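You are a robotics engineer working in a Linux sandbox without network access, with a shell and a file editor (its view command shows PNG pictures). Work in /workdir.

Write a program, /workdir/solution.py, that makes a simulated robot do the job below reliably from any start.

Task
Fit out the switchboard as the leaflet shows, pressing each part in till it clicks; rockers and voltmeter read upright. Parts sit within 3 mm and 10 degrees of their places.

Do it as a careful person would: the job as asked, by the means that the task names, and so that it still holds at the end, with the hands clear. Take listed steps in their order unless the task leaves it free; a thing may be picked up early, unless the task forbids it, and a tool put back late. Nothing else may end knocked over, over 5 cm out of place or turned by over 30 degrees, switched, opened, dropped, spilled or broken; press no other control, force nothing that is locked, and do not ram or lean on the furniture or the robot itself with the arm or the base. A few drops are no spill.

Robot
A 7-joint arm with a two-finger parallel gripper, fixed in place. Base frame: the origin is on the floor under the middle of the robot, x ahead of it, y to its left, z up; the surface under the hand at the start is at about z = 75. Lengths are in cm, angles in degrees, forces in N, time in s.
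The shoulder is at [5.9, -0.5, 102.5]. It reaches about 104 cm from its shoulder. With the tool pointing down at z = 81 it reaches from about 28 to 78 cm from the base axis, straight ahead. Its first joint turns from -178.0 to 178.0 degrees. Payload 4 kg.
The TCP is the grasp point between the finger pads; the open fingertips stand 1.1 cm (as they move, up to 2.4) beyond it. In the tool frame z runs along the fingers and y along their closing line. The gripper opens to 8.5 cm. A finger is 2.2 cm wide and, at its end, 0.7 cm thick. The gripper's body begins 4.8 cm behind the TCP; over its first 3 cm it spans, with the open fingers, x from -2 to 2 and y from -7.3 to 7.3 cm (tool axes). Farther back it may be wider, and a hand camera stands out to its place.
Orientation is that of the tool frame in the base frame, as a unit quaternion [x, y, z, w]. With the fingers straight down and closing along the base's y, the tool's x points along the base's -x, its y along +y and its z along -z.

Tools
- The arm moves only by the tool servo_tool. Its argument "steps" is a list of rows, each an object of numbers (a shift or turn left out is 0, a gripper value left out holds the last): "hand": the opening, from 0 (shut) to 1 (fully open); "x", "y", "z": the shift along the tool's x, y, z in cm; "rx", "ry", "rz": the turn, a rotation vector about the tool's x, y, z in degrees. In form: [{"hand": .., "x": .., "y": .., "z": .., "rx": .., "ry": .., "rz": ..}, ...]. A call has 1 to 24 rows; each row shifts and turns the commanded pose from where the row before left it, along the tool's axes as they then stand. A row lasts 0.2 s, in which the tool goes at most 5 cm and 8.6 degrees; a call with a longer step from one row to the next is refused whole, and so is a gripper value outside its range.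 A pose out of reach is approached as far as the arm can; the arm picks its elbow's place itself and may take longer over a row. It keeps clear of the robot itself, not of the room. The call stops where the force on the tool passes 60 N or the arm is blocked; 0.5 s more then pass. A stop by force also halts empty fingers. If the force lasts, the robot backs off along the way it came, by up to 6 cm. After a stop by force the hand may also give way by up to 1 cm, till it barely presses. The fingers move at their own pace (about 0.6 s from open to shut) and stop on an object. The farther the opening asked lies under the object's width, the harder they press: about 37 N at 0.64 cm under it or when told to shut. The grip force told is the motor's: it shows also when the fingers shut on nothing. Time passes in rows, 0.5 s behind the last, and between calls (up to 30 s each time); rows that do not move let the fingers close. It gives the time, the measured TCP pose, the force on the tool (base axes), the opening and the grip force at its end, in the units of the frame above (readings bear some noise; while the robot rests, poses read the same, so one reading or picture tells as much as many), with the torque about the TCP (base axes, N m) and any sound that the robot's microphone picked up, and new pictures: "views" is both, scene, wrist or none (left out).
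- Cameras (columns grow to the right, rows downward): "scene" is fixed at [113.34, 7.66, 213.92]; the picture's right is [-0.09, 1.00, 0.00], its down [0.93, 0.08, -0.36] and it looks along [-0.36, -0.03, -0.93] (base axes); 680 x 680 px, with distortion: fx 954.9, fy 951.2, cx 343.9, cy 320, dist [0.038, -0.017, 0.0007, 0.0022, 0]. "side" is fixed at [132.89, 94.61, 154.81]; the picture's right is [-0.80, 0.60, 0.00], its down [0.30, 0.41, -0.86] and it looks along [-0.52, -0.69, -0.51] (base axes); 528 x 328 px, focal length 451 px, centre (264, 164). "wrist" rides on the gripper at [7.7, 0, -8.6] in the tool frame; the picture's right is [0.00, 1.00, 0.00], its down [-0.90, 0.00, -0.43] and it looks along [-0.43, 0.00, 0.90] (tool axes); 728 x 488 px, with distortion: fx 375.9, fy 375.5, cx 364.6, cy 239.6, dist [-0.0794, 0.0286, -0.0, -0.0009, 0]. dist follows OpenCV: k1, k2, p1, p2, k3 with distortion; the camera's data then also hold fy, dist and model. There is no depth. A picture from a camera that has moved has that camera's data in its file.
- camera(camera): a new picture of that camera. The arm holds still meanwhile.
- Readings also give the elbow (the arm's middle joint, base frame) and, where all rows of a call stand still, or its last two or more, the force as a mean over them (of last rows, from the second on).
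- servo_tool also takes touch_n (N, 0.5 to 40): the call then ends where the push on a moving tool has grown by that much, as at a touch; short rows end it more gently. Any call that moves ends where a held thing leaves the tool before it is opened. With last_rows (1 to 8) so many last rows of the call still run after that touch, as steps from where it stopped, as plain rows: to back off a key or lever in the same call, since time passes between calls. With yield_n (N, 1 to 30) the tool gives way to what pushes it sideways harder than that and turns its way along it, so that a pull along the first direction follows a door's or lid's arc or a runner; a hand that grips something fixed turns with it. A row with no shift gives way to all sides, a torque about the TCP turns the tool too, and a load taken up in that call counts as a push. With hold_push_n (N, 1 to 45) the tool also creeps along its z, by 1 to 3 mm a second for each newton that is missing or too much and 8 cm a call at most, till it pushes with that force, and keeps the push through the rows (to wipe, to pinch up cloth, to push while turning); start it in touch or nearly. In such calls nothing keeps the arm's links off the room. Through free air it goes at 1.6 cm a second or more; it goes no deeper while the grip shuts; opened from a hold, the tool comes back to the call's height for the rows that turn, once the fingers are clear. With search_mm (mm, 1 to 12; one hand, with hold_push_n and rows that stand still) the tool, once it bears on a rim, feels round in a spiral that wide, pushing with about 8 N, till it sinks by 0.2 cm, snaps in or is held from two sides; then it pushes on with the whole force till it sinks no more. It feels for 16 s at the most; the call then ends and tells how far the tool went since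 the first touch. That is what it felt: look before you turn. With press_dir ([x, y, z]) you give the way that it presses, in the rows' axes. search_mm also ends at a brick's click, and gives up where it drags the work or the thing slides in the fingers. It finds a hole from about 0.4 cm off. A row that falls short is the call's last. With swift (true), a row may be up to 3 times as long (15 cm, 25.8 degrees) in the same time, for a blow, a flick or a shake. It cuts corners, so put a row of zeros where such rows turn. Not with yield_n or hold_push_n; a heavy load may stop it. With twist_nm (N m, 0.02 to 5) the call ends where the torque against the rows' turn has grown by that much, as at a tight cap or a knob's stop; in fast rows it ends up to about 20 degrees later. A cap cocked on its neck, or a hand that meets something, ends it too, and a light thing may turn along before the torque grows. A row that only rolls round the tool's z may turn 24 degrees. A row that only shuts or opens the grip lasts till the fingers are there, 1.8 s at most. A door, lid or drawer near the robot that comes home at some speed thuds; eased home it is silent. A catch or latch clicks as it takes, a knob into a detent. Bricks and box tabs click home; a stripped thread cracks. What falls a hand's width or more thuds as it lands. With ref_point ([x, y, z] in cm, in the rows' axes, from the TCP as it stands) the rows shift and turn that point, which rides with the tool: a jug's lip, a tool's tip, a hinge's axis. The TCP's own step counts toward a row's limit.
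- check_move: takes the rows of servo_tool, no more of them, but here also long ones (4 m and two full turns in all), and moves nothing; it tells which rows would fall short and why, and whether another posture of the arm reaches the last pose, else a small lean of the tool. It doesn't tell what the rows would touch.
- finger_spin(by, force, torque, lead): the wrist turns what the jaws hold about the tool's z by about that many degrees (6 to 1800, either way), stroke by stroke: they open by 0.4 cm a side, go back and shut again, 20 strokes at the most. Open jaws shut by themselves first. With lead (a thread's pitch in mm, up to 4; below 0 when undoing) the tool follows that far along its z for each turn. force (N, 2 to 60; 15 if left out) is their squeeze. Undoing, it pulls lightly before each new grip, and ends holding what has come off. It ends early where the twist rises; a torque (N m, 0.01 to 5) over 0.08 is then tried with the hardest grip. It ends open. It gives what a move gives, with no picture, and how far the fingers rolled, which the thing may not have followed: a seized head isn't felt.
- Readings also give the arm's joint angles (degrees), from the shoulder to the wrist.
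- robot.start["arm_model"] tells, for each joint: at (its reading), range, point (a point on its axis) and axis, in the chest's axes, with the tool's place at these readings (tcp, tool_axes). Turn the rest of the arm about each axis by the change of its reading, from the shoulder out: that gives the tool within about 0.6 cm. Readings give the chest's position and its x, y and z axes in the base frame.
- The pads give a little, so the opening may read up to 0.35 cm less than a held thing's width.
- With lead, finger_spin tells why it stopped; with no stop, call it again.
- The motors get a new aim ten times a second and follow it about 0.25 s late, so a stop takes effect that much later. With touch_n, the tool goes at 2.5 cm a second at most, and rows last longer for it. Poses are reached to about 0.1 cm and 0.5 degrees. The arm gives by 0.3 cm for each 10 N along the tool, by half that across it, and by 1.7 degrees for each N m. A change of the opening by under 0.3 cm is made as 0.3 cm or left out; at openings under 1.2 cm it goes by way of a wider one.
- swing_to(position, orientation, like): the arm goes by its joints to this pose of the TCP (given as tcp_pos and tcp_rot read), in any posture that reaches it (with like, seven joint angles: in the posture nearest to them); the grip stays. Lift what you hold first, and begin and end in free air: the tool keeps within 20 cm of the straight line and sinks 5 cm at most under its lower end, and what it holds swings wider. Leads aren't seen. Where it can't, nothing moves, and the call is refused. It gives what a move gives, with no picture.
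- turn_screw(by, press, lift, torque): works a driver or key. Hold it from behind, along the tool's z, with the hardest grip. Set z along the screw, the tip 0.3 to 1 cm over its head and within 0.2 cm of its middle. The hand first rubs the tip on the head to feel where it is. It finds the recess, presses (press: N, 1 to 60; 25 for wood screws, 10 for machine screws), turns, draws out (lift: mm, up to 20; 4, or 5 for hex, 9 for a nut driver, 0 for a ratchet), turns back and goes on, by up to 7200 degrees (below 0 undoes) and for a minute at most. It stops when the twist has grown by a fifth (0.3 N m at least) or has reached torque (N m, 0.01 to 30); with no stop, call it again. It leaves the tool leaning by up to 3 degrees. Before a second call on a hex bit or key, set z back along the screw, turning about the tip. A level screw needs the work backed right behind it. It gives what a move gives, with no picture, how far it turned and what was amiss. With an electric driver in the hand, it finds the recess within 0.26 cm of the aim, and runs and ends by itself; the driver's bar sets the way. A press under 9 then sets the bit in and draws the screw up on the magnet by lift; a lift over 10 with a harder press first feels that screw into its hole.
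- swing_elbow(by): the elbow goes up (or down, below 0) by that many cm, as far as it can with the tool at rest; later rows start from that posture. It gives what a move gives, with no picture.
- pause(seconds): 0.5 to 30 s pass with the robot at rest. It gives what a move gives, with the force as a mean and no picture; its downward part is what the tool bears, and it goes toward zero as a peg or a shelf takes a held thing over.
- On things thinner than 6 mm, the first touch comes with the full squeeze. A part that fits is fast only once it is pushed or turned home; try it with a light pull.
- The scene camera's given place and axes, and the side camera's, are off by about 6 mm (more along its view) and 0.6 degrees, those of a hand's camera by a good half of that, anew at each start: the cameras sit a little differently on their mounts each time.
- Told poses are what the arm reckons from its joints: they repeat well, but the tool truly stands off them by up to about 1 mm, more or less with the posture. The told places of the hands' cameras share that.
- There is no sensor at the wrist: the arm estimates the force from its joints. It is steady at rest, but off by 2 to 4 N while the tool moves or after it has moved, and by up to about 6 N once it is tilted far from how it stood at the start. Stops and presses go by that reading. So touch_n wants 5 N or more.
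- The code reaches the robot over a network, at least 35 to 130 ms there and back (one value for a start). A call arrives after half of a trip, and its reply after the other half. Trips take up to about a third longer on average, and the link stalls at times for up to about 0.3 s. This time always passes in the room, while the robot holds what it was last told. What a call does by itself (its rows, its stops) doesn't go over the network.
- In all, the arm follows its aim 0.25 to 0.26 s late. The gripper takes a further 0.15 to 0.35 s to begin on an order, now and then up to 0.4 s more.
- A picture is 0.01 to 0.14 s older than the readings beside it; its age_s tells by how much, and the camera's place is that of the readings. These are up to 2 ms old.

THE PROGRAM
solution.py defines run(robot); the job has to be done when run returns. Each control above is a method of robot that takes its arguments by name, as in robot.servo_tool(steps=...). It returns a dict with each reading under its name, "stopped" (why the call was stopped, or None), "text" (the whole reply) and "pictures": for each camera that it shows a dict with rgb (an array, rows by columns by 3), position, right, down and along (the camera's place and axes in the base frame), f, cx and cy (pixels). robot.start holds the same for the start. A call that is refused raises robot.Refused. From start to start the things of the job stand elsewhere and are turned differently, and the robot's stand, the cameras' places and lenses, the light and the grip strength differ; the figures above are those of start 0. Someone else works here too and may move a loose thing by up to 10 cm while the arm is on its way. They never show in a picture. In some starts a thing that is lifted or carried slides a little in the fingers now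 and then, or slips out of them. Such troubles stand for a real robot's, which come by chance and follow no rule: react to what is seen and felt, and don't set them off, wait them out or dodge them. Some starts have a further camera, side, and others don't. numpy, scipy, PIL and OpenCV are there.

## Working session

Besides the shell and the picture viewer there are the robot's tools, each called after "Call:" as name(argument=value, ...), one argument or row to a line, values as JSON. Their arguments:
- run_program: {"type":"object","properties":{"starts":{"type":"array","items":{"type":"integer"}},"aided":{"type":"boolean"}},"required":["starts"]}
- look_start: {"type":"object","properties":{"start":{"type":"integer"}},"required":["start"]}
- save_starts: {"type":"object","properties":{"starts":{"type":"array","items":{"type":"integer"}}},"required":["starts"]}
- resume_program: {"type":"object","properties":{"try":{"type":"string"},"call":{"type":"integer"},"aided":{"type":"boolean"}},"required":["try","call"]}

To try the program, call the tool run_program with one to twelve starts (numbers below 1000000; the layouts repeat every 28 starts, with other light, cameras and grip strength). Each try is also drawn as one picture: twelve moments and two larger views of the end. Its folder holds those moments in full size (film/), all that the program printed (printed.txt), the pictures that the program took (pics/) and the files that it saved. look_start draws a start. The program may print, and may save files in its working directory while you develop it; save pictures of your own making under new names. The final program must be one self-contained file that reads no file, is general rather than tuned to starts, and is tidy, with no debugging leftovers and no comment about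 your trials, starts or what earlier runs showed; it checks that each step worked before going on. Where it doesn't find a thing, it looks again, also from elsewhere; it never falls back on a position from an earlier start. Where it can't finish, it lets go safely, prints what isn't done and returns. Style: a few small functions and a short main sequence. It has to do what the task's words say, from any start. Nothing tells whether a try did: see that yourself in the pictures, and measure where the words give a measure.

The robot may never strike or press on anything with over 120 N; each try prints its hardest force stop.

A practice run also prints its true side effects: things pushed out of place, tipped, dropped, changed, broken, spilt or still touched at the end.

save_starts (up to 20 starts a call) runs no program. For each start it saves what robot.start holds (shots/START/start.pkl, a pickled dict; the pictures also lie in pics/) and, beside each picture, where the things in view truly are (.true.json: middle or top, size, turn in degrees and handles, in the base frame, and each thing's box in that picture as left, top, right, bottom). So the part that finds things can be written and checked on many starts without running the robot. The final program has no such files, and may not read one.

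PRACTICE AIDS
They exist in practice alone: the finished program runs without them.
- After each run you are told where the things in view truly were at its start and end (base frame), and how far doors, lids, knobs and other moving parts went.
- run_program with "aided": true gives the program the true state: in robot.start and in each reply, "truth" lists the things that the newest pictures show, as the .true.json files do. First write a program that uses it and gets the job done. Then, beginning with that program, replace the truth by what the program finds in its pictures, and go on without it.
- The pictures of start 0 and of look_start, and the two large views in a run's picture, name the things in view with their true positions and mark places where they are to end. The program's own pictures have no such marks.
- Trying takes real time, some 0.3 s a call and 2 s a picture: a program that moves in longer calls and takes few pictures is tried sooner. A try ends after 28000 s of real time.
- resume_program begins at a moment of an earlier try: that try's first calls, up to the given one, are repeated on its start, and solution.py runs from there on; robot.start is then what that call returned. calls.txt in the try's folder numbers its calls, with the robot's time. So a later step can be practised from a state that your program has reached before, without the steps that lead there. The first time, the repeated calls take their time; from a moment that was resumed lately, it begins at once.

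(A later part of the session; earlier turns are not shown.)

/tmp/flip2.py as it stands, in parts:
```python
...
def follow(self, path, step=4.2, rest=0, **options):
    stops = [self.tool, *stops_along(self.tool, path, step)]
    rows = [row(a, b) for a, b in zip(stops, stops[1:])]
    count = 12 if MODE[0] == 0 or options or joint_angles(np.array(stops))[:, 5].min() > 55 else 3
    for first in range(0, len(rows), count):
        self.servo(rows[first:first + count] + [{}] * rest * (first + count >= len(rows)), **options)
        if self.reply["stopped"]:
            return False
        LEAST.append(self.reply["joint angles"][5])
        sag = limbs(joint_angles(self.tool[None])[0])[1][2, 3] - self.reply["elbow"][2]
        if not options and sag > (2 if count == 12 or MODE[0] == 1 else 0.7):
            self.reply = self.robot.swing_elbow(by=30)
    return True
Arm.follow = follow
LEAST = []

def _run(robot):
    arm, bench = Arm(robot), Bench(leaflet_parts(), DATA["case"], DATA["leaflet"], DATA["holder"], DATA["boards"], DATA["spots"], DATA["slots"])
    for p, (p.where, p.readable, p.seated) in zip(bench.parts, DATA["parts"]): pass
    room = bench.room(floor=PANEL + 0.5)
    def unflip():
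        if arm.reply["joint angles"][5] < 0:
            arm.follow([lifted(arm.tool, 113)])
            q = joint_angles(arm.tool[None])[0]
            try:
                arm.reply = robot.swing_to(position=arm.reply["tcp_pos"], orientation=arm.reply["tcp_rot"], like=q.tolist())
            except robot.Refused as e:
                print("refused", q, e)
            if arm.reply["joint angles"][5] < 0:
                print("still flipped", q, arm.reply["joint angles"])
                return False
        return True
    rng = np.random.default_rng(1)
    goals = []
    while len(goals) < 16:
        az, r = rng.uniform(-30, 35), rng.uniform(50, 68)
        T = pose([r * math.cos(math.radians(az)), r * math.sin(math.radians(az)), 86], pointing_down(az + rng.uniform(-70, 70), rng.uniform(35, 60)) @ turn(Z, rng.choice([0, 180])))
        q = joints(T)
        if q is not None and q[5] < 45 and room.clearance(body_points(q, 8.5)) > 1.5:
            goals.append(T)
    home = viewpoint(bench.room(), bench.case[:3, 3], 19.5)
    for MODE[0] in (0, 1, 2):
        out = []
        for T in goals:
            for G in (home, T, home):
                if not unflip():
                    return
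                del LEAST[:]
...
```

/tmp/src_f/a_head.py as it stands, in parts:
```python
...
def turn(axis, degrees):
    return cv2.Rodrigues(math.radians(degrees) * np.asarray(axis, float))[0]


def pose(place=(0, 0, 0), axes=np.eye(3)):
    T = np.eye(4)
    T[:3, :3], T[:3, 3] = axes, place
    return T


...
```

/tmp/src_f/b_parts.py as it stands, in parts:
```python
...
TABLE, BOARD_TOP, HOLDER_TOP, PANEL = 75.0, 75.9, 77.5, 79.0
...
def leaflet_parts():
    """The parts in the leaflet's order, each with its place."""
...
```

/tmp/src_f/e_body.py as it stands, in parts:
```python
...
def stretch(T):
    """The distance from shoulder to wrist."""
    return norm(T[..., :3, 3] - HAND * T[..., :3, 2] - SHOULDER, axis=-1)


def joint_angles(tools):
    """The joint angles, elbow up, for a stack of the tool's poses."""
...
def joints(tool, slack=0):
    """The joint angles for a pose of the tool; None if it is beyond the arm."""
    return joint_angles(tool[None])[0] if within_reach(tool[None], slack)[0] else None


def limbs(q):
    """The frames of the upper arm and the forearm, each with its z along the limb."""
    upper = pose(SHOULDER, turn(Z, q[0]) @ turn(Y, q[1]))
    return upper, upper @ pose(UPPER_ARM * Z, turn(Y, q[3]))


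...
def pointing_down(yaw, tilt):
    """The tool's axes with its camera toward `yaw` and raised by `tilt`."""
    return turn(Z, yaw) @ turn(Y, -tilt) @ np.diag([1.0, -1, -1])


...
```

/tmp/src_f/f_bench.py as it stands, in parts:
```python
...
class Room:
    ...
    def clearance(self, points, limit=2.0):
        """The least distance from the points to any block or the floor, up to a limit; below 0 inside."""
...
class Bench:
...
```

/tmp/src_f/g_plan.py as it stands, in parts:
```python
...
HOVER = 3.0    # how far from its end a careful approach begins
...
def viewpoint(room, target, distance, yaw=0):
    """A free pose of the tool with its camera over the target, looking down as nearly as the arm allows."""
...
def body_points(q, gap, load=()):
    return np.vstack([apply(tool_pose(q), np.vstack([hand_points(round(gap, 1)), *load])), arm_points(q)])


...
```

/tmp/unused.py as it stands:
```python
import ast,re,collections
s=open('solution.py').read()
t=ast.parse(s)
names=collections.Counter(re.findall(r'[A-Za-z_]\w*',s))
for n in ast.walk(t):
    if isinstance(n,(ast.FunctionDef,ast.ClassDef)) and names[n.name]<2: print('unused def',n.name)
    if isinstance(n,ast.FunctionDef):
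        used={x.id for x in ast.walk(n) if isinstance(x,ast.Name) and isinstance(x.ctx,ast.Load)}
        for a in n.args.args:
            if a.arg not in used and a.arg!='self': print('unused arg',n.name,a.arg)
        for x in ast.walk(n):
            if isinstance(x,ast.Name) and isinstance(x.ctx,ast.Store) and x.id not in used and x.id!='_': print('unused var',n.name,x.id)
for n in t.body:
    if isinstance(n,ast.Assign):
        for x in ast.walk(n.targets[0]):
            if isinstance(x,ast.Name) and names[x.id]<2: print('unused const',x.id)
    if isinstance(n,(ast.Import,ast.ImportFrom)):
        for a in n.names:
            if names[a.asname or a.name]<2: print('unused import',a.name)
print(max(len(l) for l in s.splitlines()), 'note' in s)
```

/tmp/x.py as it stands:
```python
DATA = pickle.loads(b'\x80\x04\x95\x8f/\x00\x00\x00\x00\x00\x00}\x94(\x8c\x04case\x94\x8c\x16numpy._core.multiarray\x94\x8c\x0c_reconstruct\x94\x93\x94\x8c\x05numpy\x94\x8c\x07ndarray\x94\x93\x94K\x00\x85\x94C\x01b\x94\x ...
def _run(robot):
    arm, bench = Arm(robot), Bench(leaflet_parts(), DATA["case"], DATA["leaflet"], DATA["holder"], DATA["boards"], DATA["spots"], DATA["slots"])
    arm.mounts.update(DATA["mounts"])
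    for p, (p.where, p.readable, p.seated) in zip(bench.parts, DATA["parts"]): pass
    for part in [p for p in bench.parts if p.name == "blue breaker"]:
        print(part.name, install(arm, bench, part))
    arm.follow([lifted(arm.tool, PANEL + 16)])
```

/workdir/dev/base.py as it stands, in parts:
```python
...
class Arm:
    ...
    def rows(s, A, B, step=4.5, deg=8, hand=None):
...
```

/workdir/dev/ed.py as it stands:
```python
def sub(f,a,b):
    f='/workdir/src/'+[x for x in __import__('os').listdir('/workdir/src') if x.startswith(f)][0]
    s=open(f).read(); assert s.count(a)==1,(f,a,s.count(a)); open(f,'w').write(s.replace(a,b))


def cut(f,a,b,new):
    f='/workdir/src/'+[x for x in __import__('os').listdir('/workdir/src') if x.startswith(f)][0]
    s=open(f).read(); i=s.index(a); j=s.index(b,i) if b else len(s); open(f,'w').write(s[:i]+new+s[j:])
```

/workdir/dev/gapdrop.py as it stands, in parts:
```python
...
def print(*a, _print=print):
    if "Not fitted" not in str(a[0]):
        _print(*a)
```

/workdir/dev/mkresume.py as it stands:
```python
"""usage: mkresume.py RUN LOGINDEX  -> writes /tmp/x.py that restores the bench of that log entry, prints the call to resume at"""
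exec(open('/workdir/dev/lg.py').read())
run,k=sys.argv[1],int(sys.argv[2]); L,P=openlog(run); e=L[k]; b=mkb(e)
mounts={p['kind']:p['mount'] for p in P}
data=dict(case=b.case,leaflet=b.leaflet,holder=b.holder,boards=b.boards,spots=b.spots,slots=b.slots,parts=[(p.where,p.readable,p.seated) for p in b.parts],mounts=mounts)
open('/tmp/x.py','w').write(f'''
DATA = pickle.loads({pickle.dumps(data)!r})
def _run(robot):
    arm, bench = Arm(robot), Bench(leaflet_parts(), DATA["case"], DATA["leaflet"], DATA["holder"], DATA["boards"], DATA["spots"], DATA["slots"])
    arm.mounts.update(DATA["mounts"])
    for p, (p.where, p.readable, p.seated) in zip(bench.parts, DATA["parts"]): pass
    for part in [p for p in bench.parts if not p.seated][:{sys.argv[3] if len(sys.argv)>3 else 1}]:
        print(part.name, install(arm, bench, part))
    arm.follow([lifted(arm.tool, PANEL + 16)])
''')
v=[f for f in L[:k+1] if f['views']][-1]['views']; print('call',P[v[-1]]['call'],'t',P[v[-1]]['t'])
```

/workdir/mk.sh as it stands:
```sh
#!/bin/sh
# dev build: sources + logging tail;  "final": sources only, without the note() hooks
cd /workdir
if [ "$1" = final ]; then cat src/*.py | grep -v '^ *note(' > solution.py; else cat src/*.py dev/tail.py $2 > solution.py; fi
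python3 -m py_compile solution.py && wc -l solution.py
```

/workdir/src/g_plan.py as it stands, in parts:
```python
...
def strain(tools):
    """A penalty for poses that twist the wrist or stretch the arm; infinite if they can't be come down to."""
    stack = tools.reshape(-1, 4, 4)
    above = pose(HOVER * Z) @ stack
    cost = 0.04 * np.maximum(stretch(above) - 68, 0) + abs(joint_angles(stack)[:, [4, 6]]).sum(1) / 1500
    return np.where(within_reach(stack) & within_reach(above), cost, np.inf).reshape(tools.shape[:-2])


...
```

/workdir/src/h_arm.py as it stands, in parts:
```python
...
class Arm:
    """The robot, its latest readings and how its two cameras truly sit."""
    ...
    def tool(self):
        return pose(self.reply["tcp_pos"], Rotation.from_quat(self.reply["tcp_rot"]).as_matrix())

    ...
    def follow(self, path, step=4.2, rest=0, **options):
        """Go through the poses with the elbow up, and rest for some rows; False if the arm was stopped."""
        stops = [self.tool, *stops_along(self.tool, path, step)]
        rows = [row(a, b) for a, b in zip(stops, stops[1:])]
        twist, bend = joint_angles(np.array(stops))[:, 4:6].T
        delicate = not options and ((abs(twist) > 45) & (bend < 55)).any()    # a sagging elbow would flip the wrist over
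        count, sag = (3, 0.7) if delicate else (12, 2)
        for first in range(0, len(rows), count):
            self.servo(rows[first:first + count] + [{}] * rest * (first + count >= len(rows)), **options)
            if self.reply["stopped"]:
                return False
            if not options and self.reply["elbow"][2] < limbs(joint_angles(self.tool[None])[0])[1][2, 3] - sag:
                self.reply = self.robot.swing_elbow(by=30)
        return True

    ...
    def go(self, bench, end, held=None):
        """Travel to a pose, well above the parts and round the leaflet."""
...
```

```bash
cd /workdir && cat > /tmp/e.py <<'EOF'
exec(open('/workdir/dev/ed.py').read())
cut('h_','        delicate = not options','        return True\n\n    def mend','''        delicate = (abs(twist) > 45) & (bend < 55) & (not options)    # here a sagging elbow would flip the wrist over
        ends = [k for k in range(1, len(stops)) if delicate[k] or k % 12 == 0 or k == len(rows)]
        for first, end in zip([0] + ends, ends):
            self.servo(rows[first:end] + [{}] * rest * (end == len(rows)), **options)
            if self.reply["stopped"]:
                return False
            sag = limbs(joint_angles(self.tool[None])[0])[1][2, 3] - self.reply["elbow"][2]
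            if not options and sag > (0.7 if delicate[end] else 2):
                self.reply = self.robot.swing_elbow(by=30)
''')
EOF
python /tmp/e.py; python dev/mkresume.py 034_start104 84 && python - <<'EOF'
s=open('/tmp/x.py').read()
head=s[:s.index('def _run')]
open('/tmp/flip2.py','w').write(head+'''
LEAST = []
_servo = Arm.servo
def servo(self, *a, **k):
    _servo(self, *a, **k)
    LEAST.append(self.reply["joint angles"][5])
Arm.servo = servo

def _run(robot):
    arm, bench = Arm(robot), Bench(leaflet_parts(), DATA["case"], DATA["leaflet"], DATA["holder"], DATA["boards"], DATA["spots"], DATA["slots"])
    for p, (p.where, p.readable, p.seated) in zip(bench.parts, DATA["parts"]): pass
    room = bench.room(floor=PANEL + 0.5)
    rng = np.random.default_rng(2)
    goals = []
    while len(goals) < 36:
        az, r = rng.uniform(-30, 35), rng.uniform(50, 68)
        T = pose([r * math.cos(math.radians(az)), r * math.sin(math.radians(az)), 85], pointing_down(az + rng.uniform(-80, 80), rng.uniform(35, 60)) @ turn(Z, rng.choice([0, 180])))
        q = joints(T)
        if q is not None and q[5] < 45 and abs(q[4]) > 70 and room.clearance(body_points(q, 8.5)) > 1.5:
            goals.append(T)
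    home = viewpoint(bench.room(), bench.case[:3, 3], 19.5)
    out = []
    for k, T in enumerate(goals):
        for G in [home] * (k % 2 == 0) + [T]:
            del LEAST[:]
            try:
                arm.go(bench, G)
            except Setback as e:
                print(k, e)
            q = joint_angles(G[None])[0]
            out.append((int(q[4]), int(q[5]), int(min(LEAST + [arm.reply["joint angles"][5]])), round(float(norm(arm.tool[:3, 3] - G[:3, 3])), 1)))
    print(out, robot.n, arm.reply["clock"])
''')
EOF
./mk.sh dev /tmp/flip2.py
```

```text
call 386 t 636.0
1830 solution.py
```

Call:
resume_program(
  try="034_start104",
  call=375,
)

```text
start 104: the program ran to its end; ended at 1337 s after 682 calls; force stops 0; side effects: none; picture: runs/039_start104/film.png
truly, at the start (base frame, cm): switchboard case middle [62.0, 3.6, 77.3], turned 90.0 degrees; round voltmeter middle [58.0, -26.0, 77.4], turned 90.0 degrees; black power outlet middle [66.9, -15.0, 77.4], turned 79.0 degrees; red outlet cap middle [65.5, -22.0, 76.8], turned 90.0 degrees; green rocker middle [48.8, -16.5, 77.1], turned 74.0 degrees; white rocker middle [52.2, -28.5, 77.1], turned 93.0 degrees; blue rocker middle [49.9, -23.3, 77.1], turned -17.0 degrees; red rocker middle [55.5, -18.2, 77.1], turned -1.0 degrees; yellow rocker middle [51.7, -34.6, 77.1], turned -46.0 degrees; orange breaker middle [58.0, 35.3, 77.5], turned 88.0 degrees; orange breaker middle [57.8, 26.5, 77.5], turned 88.0 degrees; red breaker middle [57.7, 22.1, 77.5], turned 88.0 degrees; red breaker middle [58.2, 39.7, 77.5], turned 88.0 degrees; blue breaker middle [57.9, 30.9, 77.5], turned 88.0 degrees; clear breaker cover middle [44.6, 40.4, 76.8], turned 54.0 degrees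; breaker board middle [57.9, 30.9, 76.2], turned 88.0 degrees
truly, at the end (base frame, cm): switchboard case middle [62.0, 3.6, 77.3], turned 90.0 degrees; round voltmeter middle [58.0, -26.0, 77.4], turned 90.0 degrees; black power outlet middle [66.9, -15.0, 77.4], turned 79.0 degrees; red outlet cap middle [65.5, -22.0, 76.8], turned 90.0 degrees; green rocker middle [48.8, -16.5, 77.1], turned 74.0 degrees; white rocker middle [52.2, -28.5, 77.1], turned 93.0 degrees; blue rocker middle [49.9, -23.3, 77.1], turned -17.0 degrees; red rocker middle [55.5, -18.2, 77.1], turned -1.0 degrees; yellow rocker middle [51.7, -34.6, 77.1], turned -46.0 degrees; orange breaker middle [68.4, -0.8, 79.2], turned 90.0 degrees; orange breaker middle [68.4, -5.2, 79.2], turned 90.0 degrees; red breaker middle [68.5, 8.0, 79.2], turned 90.0 degrees; red breaker middle [68.4, 3.6, 79.2], turned 91.0 degrees; blue breaker middle [57.8, 30.7, 77.5], turned -92.0 degrees; clear breaker cover middle [44.6, 40.4, 76.8], turned 54.0 degrees; breaker board middle [57.8, 30.7, 76.2], turned 88.0 degrees
[(-38, 27, -49, 0.2), (-120, 27, -84, 0.1), (70, 35, 15, 0.1), (-38, 27, 22, 0.0), (83, 25, 26, 0.1), (-83, 40, 26, 0.1), (-38, 27, 27, 0.1), (85, 44, 27, 0.1), (74, 33, 34, 0.1), (-38, 27, 22, 0.1), (98, 43, 21, 0.1), (78, 41, 31, 0.2), (-38, 27, 21, 0.1), (96, 38, 14, 0.1), (103, 37, 26, 0.0), (-38, 27, 21, 0.1), (-120, 26, -21, 0.0), (81, 32, -46, 0.1), (-38, 27, 22, 0.1), (-97, 31, 19, 0.1), (120, 27, 12, 0.1), (-38, 27, 18, 0.1), (80, 22, 7, 0.1), (-90, 26, 15, 0.1), (-38, 27, 19, 0.1), (-94, 40, 21, 0.1), (86, 44, 30, 0.1), (-38, 27, 23, 0.1), (111, 19, -8, 0.1), (-90, 25, 0, 0.2), (-38, 27, 27, 0.0), (-80, 42, 38, 0.1), (-87, 40, 48, 0.0), (-38, 27, 36, 0.0), (-115, 44, 38, 0.0),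 (-84, 33, 46, 0.0), (-38, 27, 36, 0.2), (118, 34, 19, 0.1), (-125, 32, 26, 0.1), (-38, 27, 34, 0.1), (-120, 39, 32, 0.1), (-99, 23, 13, 0.0), (-38, 27, 13, 0.1), (89, 35, 14, 0.1), (76, 26, 28, 0.2), (-38, 27, 22, 0.1), (-115, 44, 23, 0.1), (-80, 33, 28, 0.1), (-38, 27, 23, 0.1), (101, 34, 13, 0.1), (77, 42, 30, 0.1), (-38, 27, 23, 0.1), (77, 32, 34, 0.1), (107, 34, 34, 0.1)] 681 1336.7
t 1336.7 pics 0
```

```bash
cd /workdir && grep -n -E "swing_to" runs/039_start104/trace.txt | cut -c1-170; head -40 runs/039_start104/trace.txt | cut -c1-130
```

```text
9: 625.9 REFUSED swing_to it found no way there; nothing moved
15: 644.5    #14 swing_to n=0  p=[ 57.2    0.47 112.91] F=[ 0.  -0.4  2.5] gap=8.51 el=144 j3=-3 j7=47 
206: 864.1    #205 swing_to n=0  p=[ 53.33  18.38 113.13] F=[1.1 3.3 2. ] gap=8.51 el=144 j3=0 j7=53 
339:1021.4    #338 swing_to n=0  p=[ 63.21 -13.16 112.92] F=[-2.4  2.1  0.7] gap=8.51 el=143 j3=-0 j7=138 
 619.8    #1 servo_tool n=1  p=[55.84 30.63 86.77] F=[-1.6  1.1  0. ] gap=8.51 el=134 j3=11 j7=25 
 620.6    #2 servo_tool n=1  p=[55.81 30.68 90.55] F=[-0.2  1.5  0.4] gap=8.51 el=136 j3=12 j7=35 
 621.3    #3 servo_tool n=1  p=[55.88 30.66 94.3 ] F=[-1.4  1.2 -0.1] gap=8.51 el=138 j3=12 j7=46 
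 622.0    #4 servo_tool n=1  p=[55.86 30.66 97.97] F=[0.7 1.  1.4] gap=8.51 el=140 j3=11 j7=58 
 622.9    #5 servo_tool n=1  p=[ 55.87  30.73 101.76] F=[-1.1  0.9  0.9] gap=8.51 el=141 j3=9 j7=68 
 623.7    #6 servo_tool n=1  p=[ 55.9   30.66 105.47] F=[-0.5  0.1  1.1] gap=8.51 el=142 j3=7 j7=78 
 625.2    #7 servo_tool n=1  p=[ 55.94  30.75 109.11] F=[-2.6  1.3  1.1] gap=8.51 el=143 j3=5 j7=86 
 625.9    #8 servo_tool n=1  p=[ 55.88  30.76 112.85] F=[-0.7  0.7  3. ] gap=8.51 el=143 j3=3 j7=94 
 625.9 REFUSED swing_to it found no way there; nothing moved
 626.9    #9 servo_tool n=1  p=[ 56.14  28.28 111.77] F=[-0.3  1.1 -1.5] gap=8.51 el=143 j3=-4 j7=107 
 629.9    #10 servo_tool n=12  p=[57.23  0.34 87.6 ] F=[-0.6  0.4  0.6] gap=8.51 el=129 j3=-71 j7=168 
 631.1    #11 swing_elbow n=0 {'by': 30} p=[57.23  0.36 87.62] F=[-0.1  0.3  0.3] gap=8.51 el=132 j3=-64 j7=174 
 633.0    #12 servo_tool n=7  p=[ 57.18   0.42 113.  ] F=[ 0.7  0.2 -0.7] gap=8.51 el=130 j3=-107 j7=174 
 634.0    #13 swing_elbow n=0 {'by': 30} p=[ 57.21   0.43 112.98] F=[-0.7  1.7 -1.7] gap=8.51 el=131 j3=-105 j7=175 
 644.5    #14 swing_to n=0  p=[ 57.2    0.47 112.91] F=[ 0.  -0.4  2.5] gap=8.51 el=144 j3=-3 j7=47 
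 647.0    #15 servo_tool n=6  p=[ 60.88  12.84 106.31] F=[-0.3  2.9 -0.3] gap=8.51 el=142 j3=-4 j7=28 
 647.8    #16 servo_tool n=1  p=[ 61.39  14.21 105.19] F=[-0.3  3.3  2.3] gap=8.51 el=141 j3=-4 j7=26 
 648.5    #17 servo_tool n=1  p=[ 62.03  15.42 103.96] F=[-0.6  3.2  2.3] gap=8.51 el=141 j3=-5 j7=23 
 649.4    #18 servo_tool n=1  p=[ 62.55  16.41 102.84] F=[-1.   1.6 -0.9] gap=8.51 el=140 j3=-6 j7=21 
 650.2    #19 servo_tool n=1  p=[ 63.06  17.31 101.74] F=[0.  1.1 1.6] gap=8.51 el=140 j3=-7 j7=19 
 650.9    #20 servo_tool n=1  p=[ 63.59  18.01 100.56] F=[-0.4  1.5  1.5] gap=8.51 el=139 j3=-7 j7=17 
 651.6    #21 servo_tool n=1  p=[64.11 18.63 99.44] F=[0.7 0.8 1. ] gap=8.51 el=139 j3=-8 j7=14 
 652.4    #22 servo_tool n=1  p=[64.59 18.99 98.39] F=[0.6 1.2 2.3] gap=8.51 el=138 j3=-9 j7=12 
 653.1    #23 servo_tool n=1  p=[64.95 19.26 97.31] F=[-0.7 -0.1  1.1] gap=8.51 el=138 j3=-9 j7=11 
 653.9    #24 servo_tool n=1  p=[65.33 19.38 96.18] F=[-0.3  0.8  1.2] gap=8.51 el=137 j3=-10 j7=7 
 654.7    #25 servo_tool n=1  p=[65.68 19.38 95.14] F=[0.3 2.  0.9] gap=8.51 el=137 j3=-10 j7=5 
 655.5    #26 servo_tool n=1  p=[65.83 19.32 94.06] F=[0.  2.1 0.7] gap=8.51 el=136 j3=-11 j7=4 
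 656.2    #27 servo_tool n=1  p=[66.01 19.14 93.04] F=[1.2 0.4 0. ] gap=8.51 el=136 j3=-11 j7=-1 
 657.0    #28 servo_tool n=1  p=[65.92 18.93 92.  ] F=[-0.8  1.1  2.3] gap=8.51 el=136 j3=-11 j7=-4 
 657.7    #29 servo_tool n=1  p=[65.84 18.58 90.92] F=[-1.4  1.7  1.7] gap=8.51 el=136 j3=-12 j7=-7 
 658.4    #30 servo_tool n=1  p=[65.54 18.13 89.88] F=[-1.6  1.9  1.1] gap=8.51 el=136 j3=-12 j7=-10 
 659.2    #31 servo_tool n=1  p=[65.17 17.66 88.85] F=[1.1 1.7 0.7] gap=8.51 el=135 j3=-12 j7=-14 
 659.9    #32 servo_tool n=1  p=[64.62 17.02 87.8 ] F=[0.3 2.9 3. ] gap=8.51 el=135 j3=-12 j7=-18 
 660.8    #33 servo_tool n=1  p=[63.93 16.42 86.72] F=[-1.   3.4 -0.3] gap=8.51 el=135 j3=-13 j7=-22 
 662.0    #34 servo_tool n=3  p=[63.18 15.94 85.06] F=[0.9 0.1 0.5] gap=8.51 el=135 j3=-11 j7=-23 
 662.9    #35 servo_tool n=1  p=[62.3  16.67 85.18] F=[1.2 1.9 0.2] gap=8.51 el=135 j3=-12 j7=-22 
 663.7    #36 servo_tool n=1  p=[61.33 17.29 85.15] F=[0.1 1.7 0.2] gap=8.51 el=135 j3=-15 j7=-22 
 664.4    #37 servo_tool n=1  p=[60.32 17.86 85.13] F=[-0.3  1.1  1.3] gap=8.51 el=135 j3=-18 j7=-20 
 665.3    #38 servo_tool n=1  p=[59.26 18.22 85.06] F=[-1.  0.  1.] gap=8.51 el=135 j3=-20 j7=-24 
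 666.5    #39 swing_elbow n=0 {'by': 30} p=[59.23 18.31 85.08] F=[-0.5  1.9  1.8] gap=8.51 el=136 j3=-8 j7=-26 
```

```bash
cd /workdir && cat > /tmp/e.py <<'EOF'
exec(open('/workdir/dev/ed.py').read())
sub('g_','''    above = pose(HOVER * Z) @ stack
    cost = 0.04 * np.maximum(stretch(above) - 68, 0) + abs(joint_angles(stack)[:, [4, 6]]).sum(1) / 1500
''','''    above, (twist, bend, roll) = pose(HOVER * Z) @ stack, abs(joint_angles(stack)[:, 4:].T)
    cost = 0.04 * np.maximum(stretch(above) - 68, 0) + (twist + roll) / 1500 + 0.02 * np.maximum(twist - 2.5 * bend, 0)
''')
EOF
python /tmp/e.py; ./mk.sh >/dev/null; timeout 540 python dev/t17.py 022,023 cached | tail -12
```

```text
start85:150 red breaker up [-1.  0.  0.] at [  3.  -13.1  -3.6] r 52 -> ROUGH mat w2.2 tilt 0>0 up [-1. -0.  0.] cost 1.06 cpu 3.8
start86:236 red breaker up [-1. -0.  0.] at [ 3.1 -5.   0.4] r 74 -> ROUGH mat w3.0 tilt 15>15 up [-1. -0.  0.] cost 2.49 cpu 1.9
start90:13 voltmeter up [ 0.97 -0.    0.24] at [-15.3   2.2  -2.3] r 53 -> ROUGH mat w3.8 tilt 0>0 up [ 0.97 -0.    0.24] cost 0.72 cpu 6.9
start91:30 green rocker up [-0.44 -0.8   0.41] at [-14.7   7.5  -1.4] r 54 -> ROUGH mat w4.6 tilt 0>0 up [-0.44 -0.8   0.41] cost 0.72 cpu 3.5
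start91:150 orange breaker up [-1. -0.  0.] at [6.8 4.2 0.4] r 53 -> NONE cpu 4.1
start91:166 red breaker up [-1. -0.  0.] at [ 5.5 -3.4  0.4] r 61 -> ROUGH mat w3.4 tilt 0>0 up [-1. -0.  0.] cost 1.27 cpu 6.3
start91:186 blue breaker up [-1. -0. -0.] at [10.7 -3.3  0.4] r 61 -> ROUGH mat w2.5 tilt 0>0 up [-1. -0. -0.] cost 1.01 cpu 2.6
start95:44 white rocker up [ 0.  0. -1.] at [-19.3   3.8  -1.5] r 58 -> ROUGH mat w3.0 tilt 0>0 up [ 0. -0. -1.] cost -0.18 cpu 1.1
start95:103 orange breaker up [-0. -1. -0.] at [14.4 -3.5 -3. ] r 60 -> ROUGH mat w3.3 tilt 15>15 up [-0. -1. -0.] cost 0.85 cpu 4.1
start95:210 red breaker up [-1. -0. -0.] at [18.3  1.6 -2.7] r 56 -> ROUGH mat w3.7 tilt 0>0 up [-1. -0. -0.] cost 1.13 cpu 2.4
start95:240 blue breaker up [-1.  0. -0.] at [14.  -2.6 -3.6] r 60 -> ROUGH mat w3.7 tilt 0>0 up [-1. -0. -0.] cost 1.27 cpu 3.2
139
```

```bash
cd /workdir && ./mk.sh final && python /tmp/unused.py; cp solution.py /tmp/sol_040.py; rm -rf /tmp/src_g; cp -r src /tmp/src_g; grep -n -E "note\(|pickle|open\(|truth" solution.py
```

```text
1672 solution.py
unused def run
143 False
```

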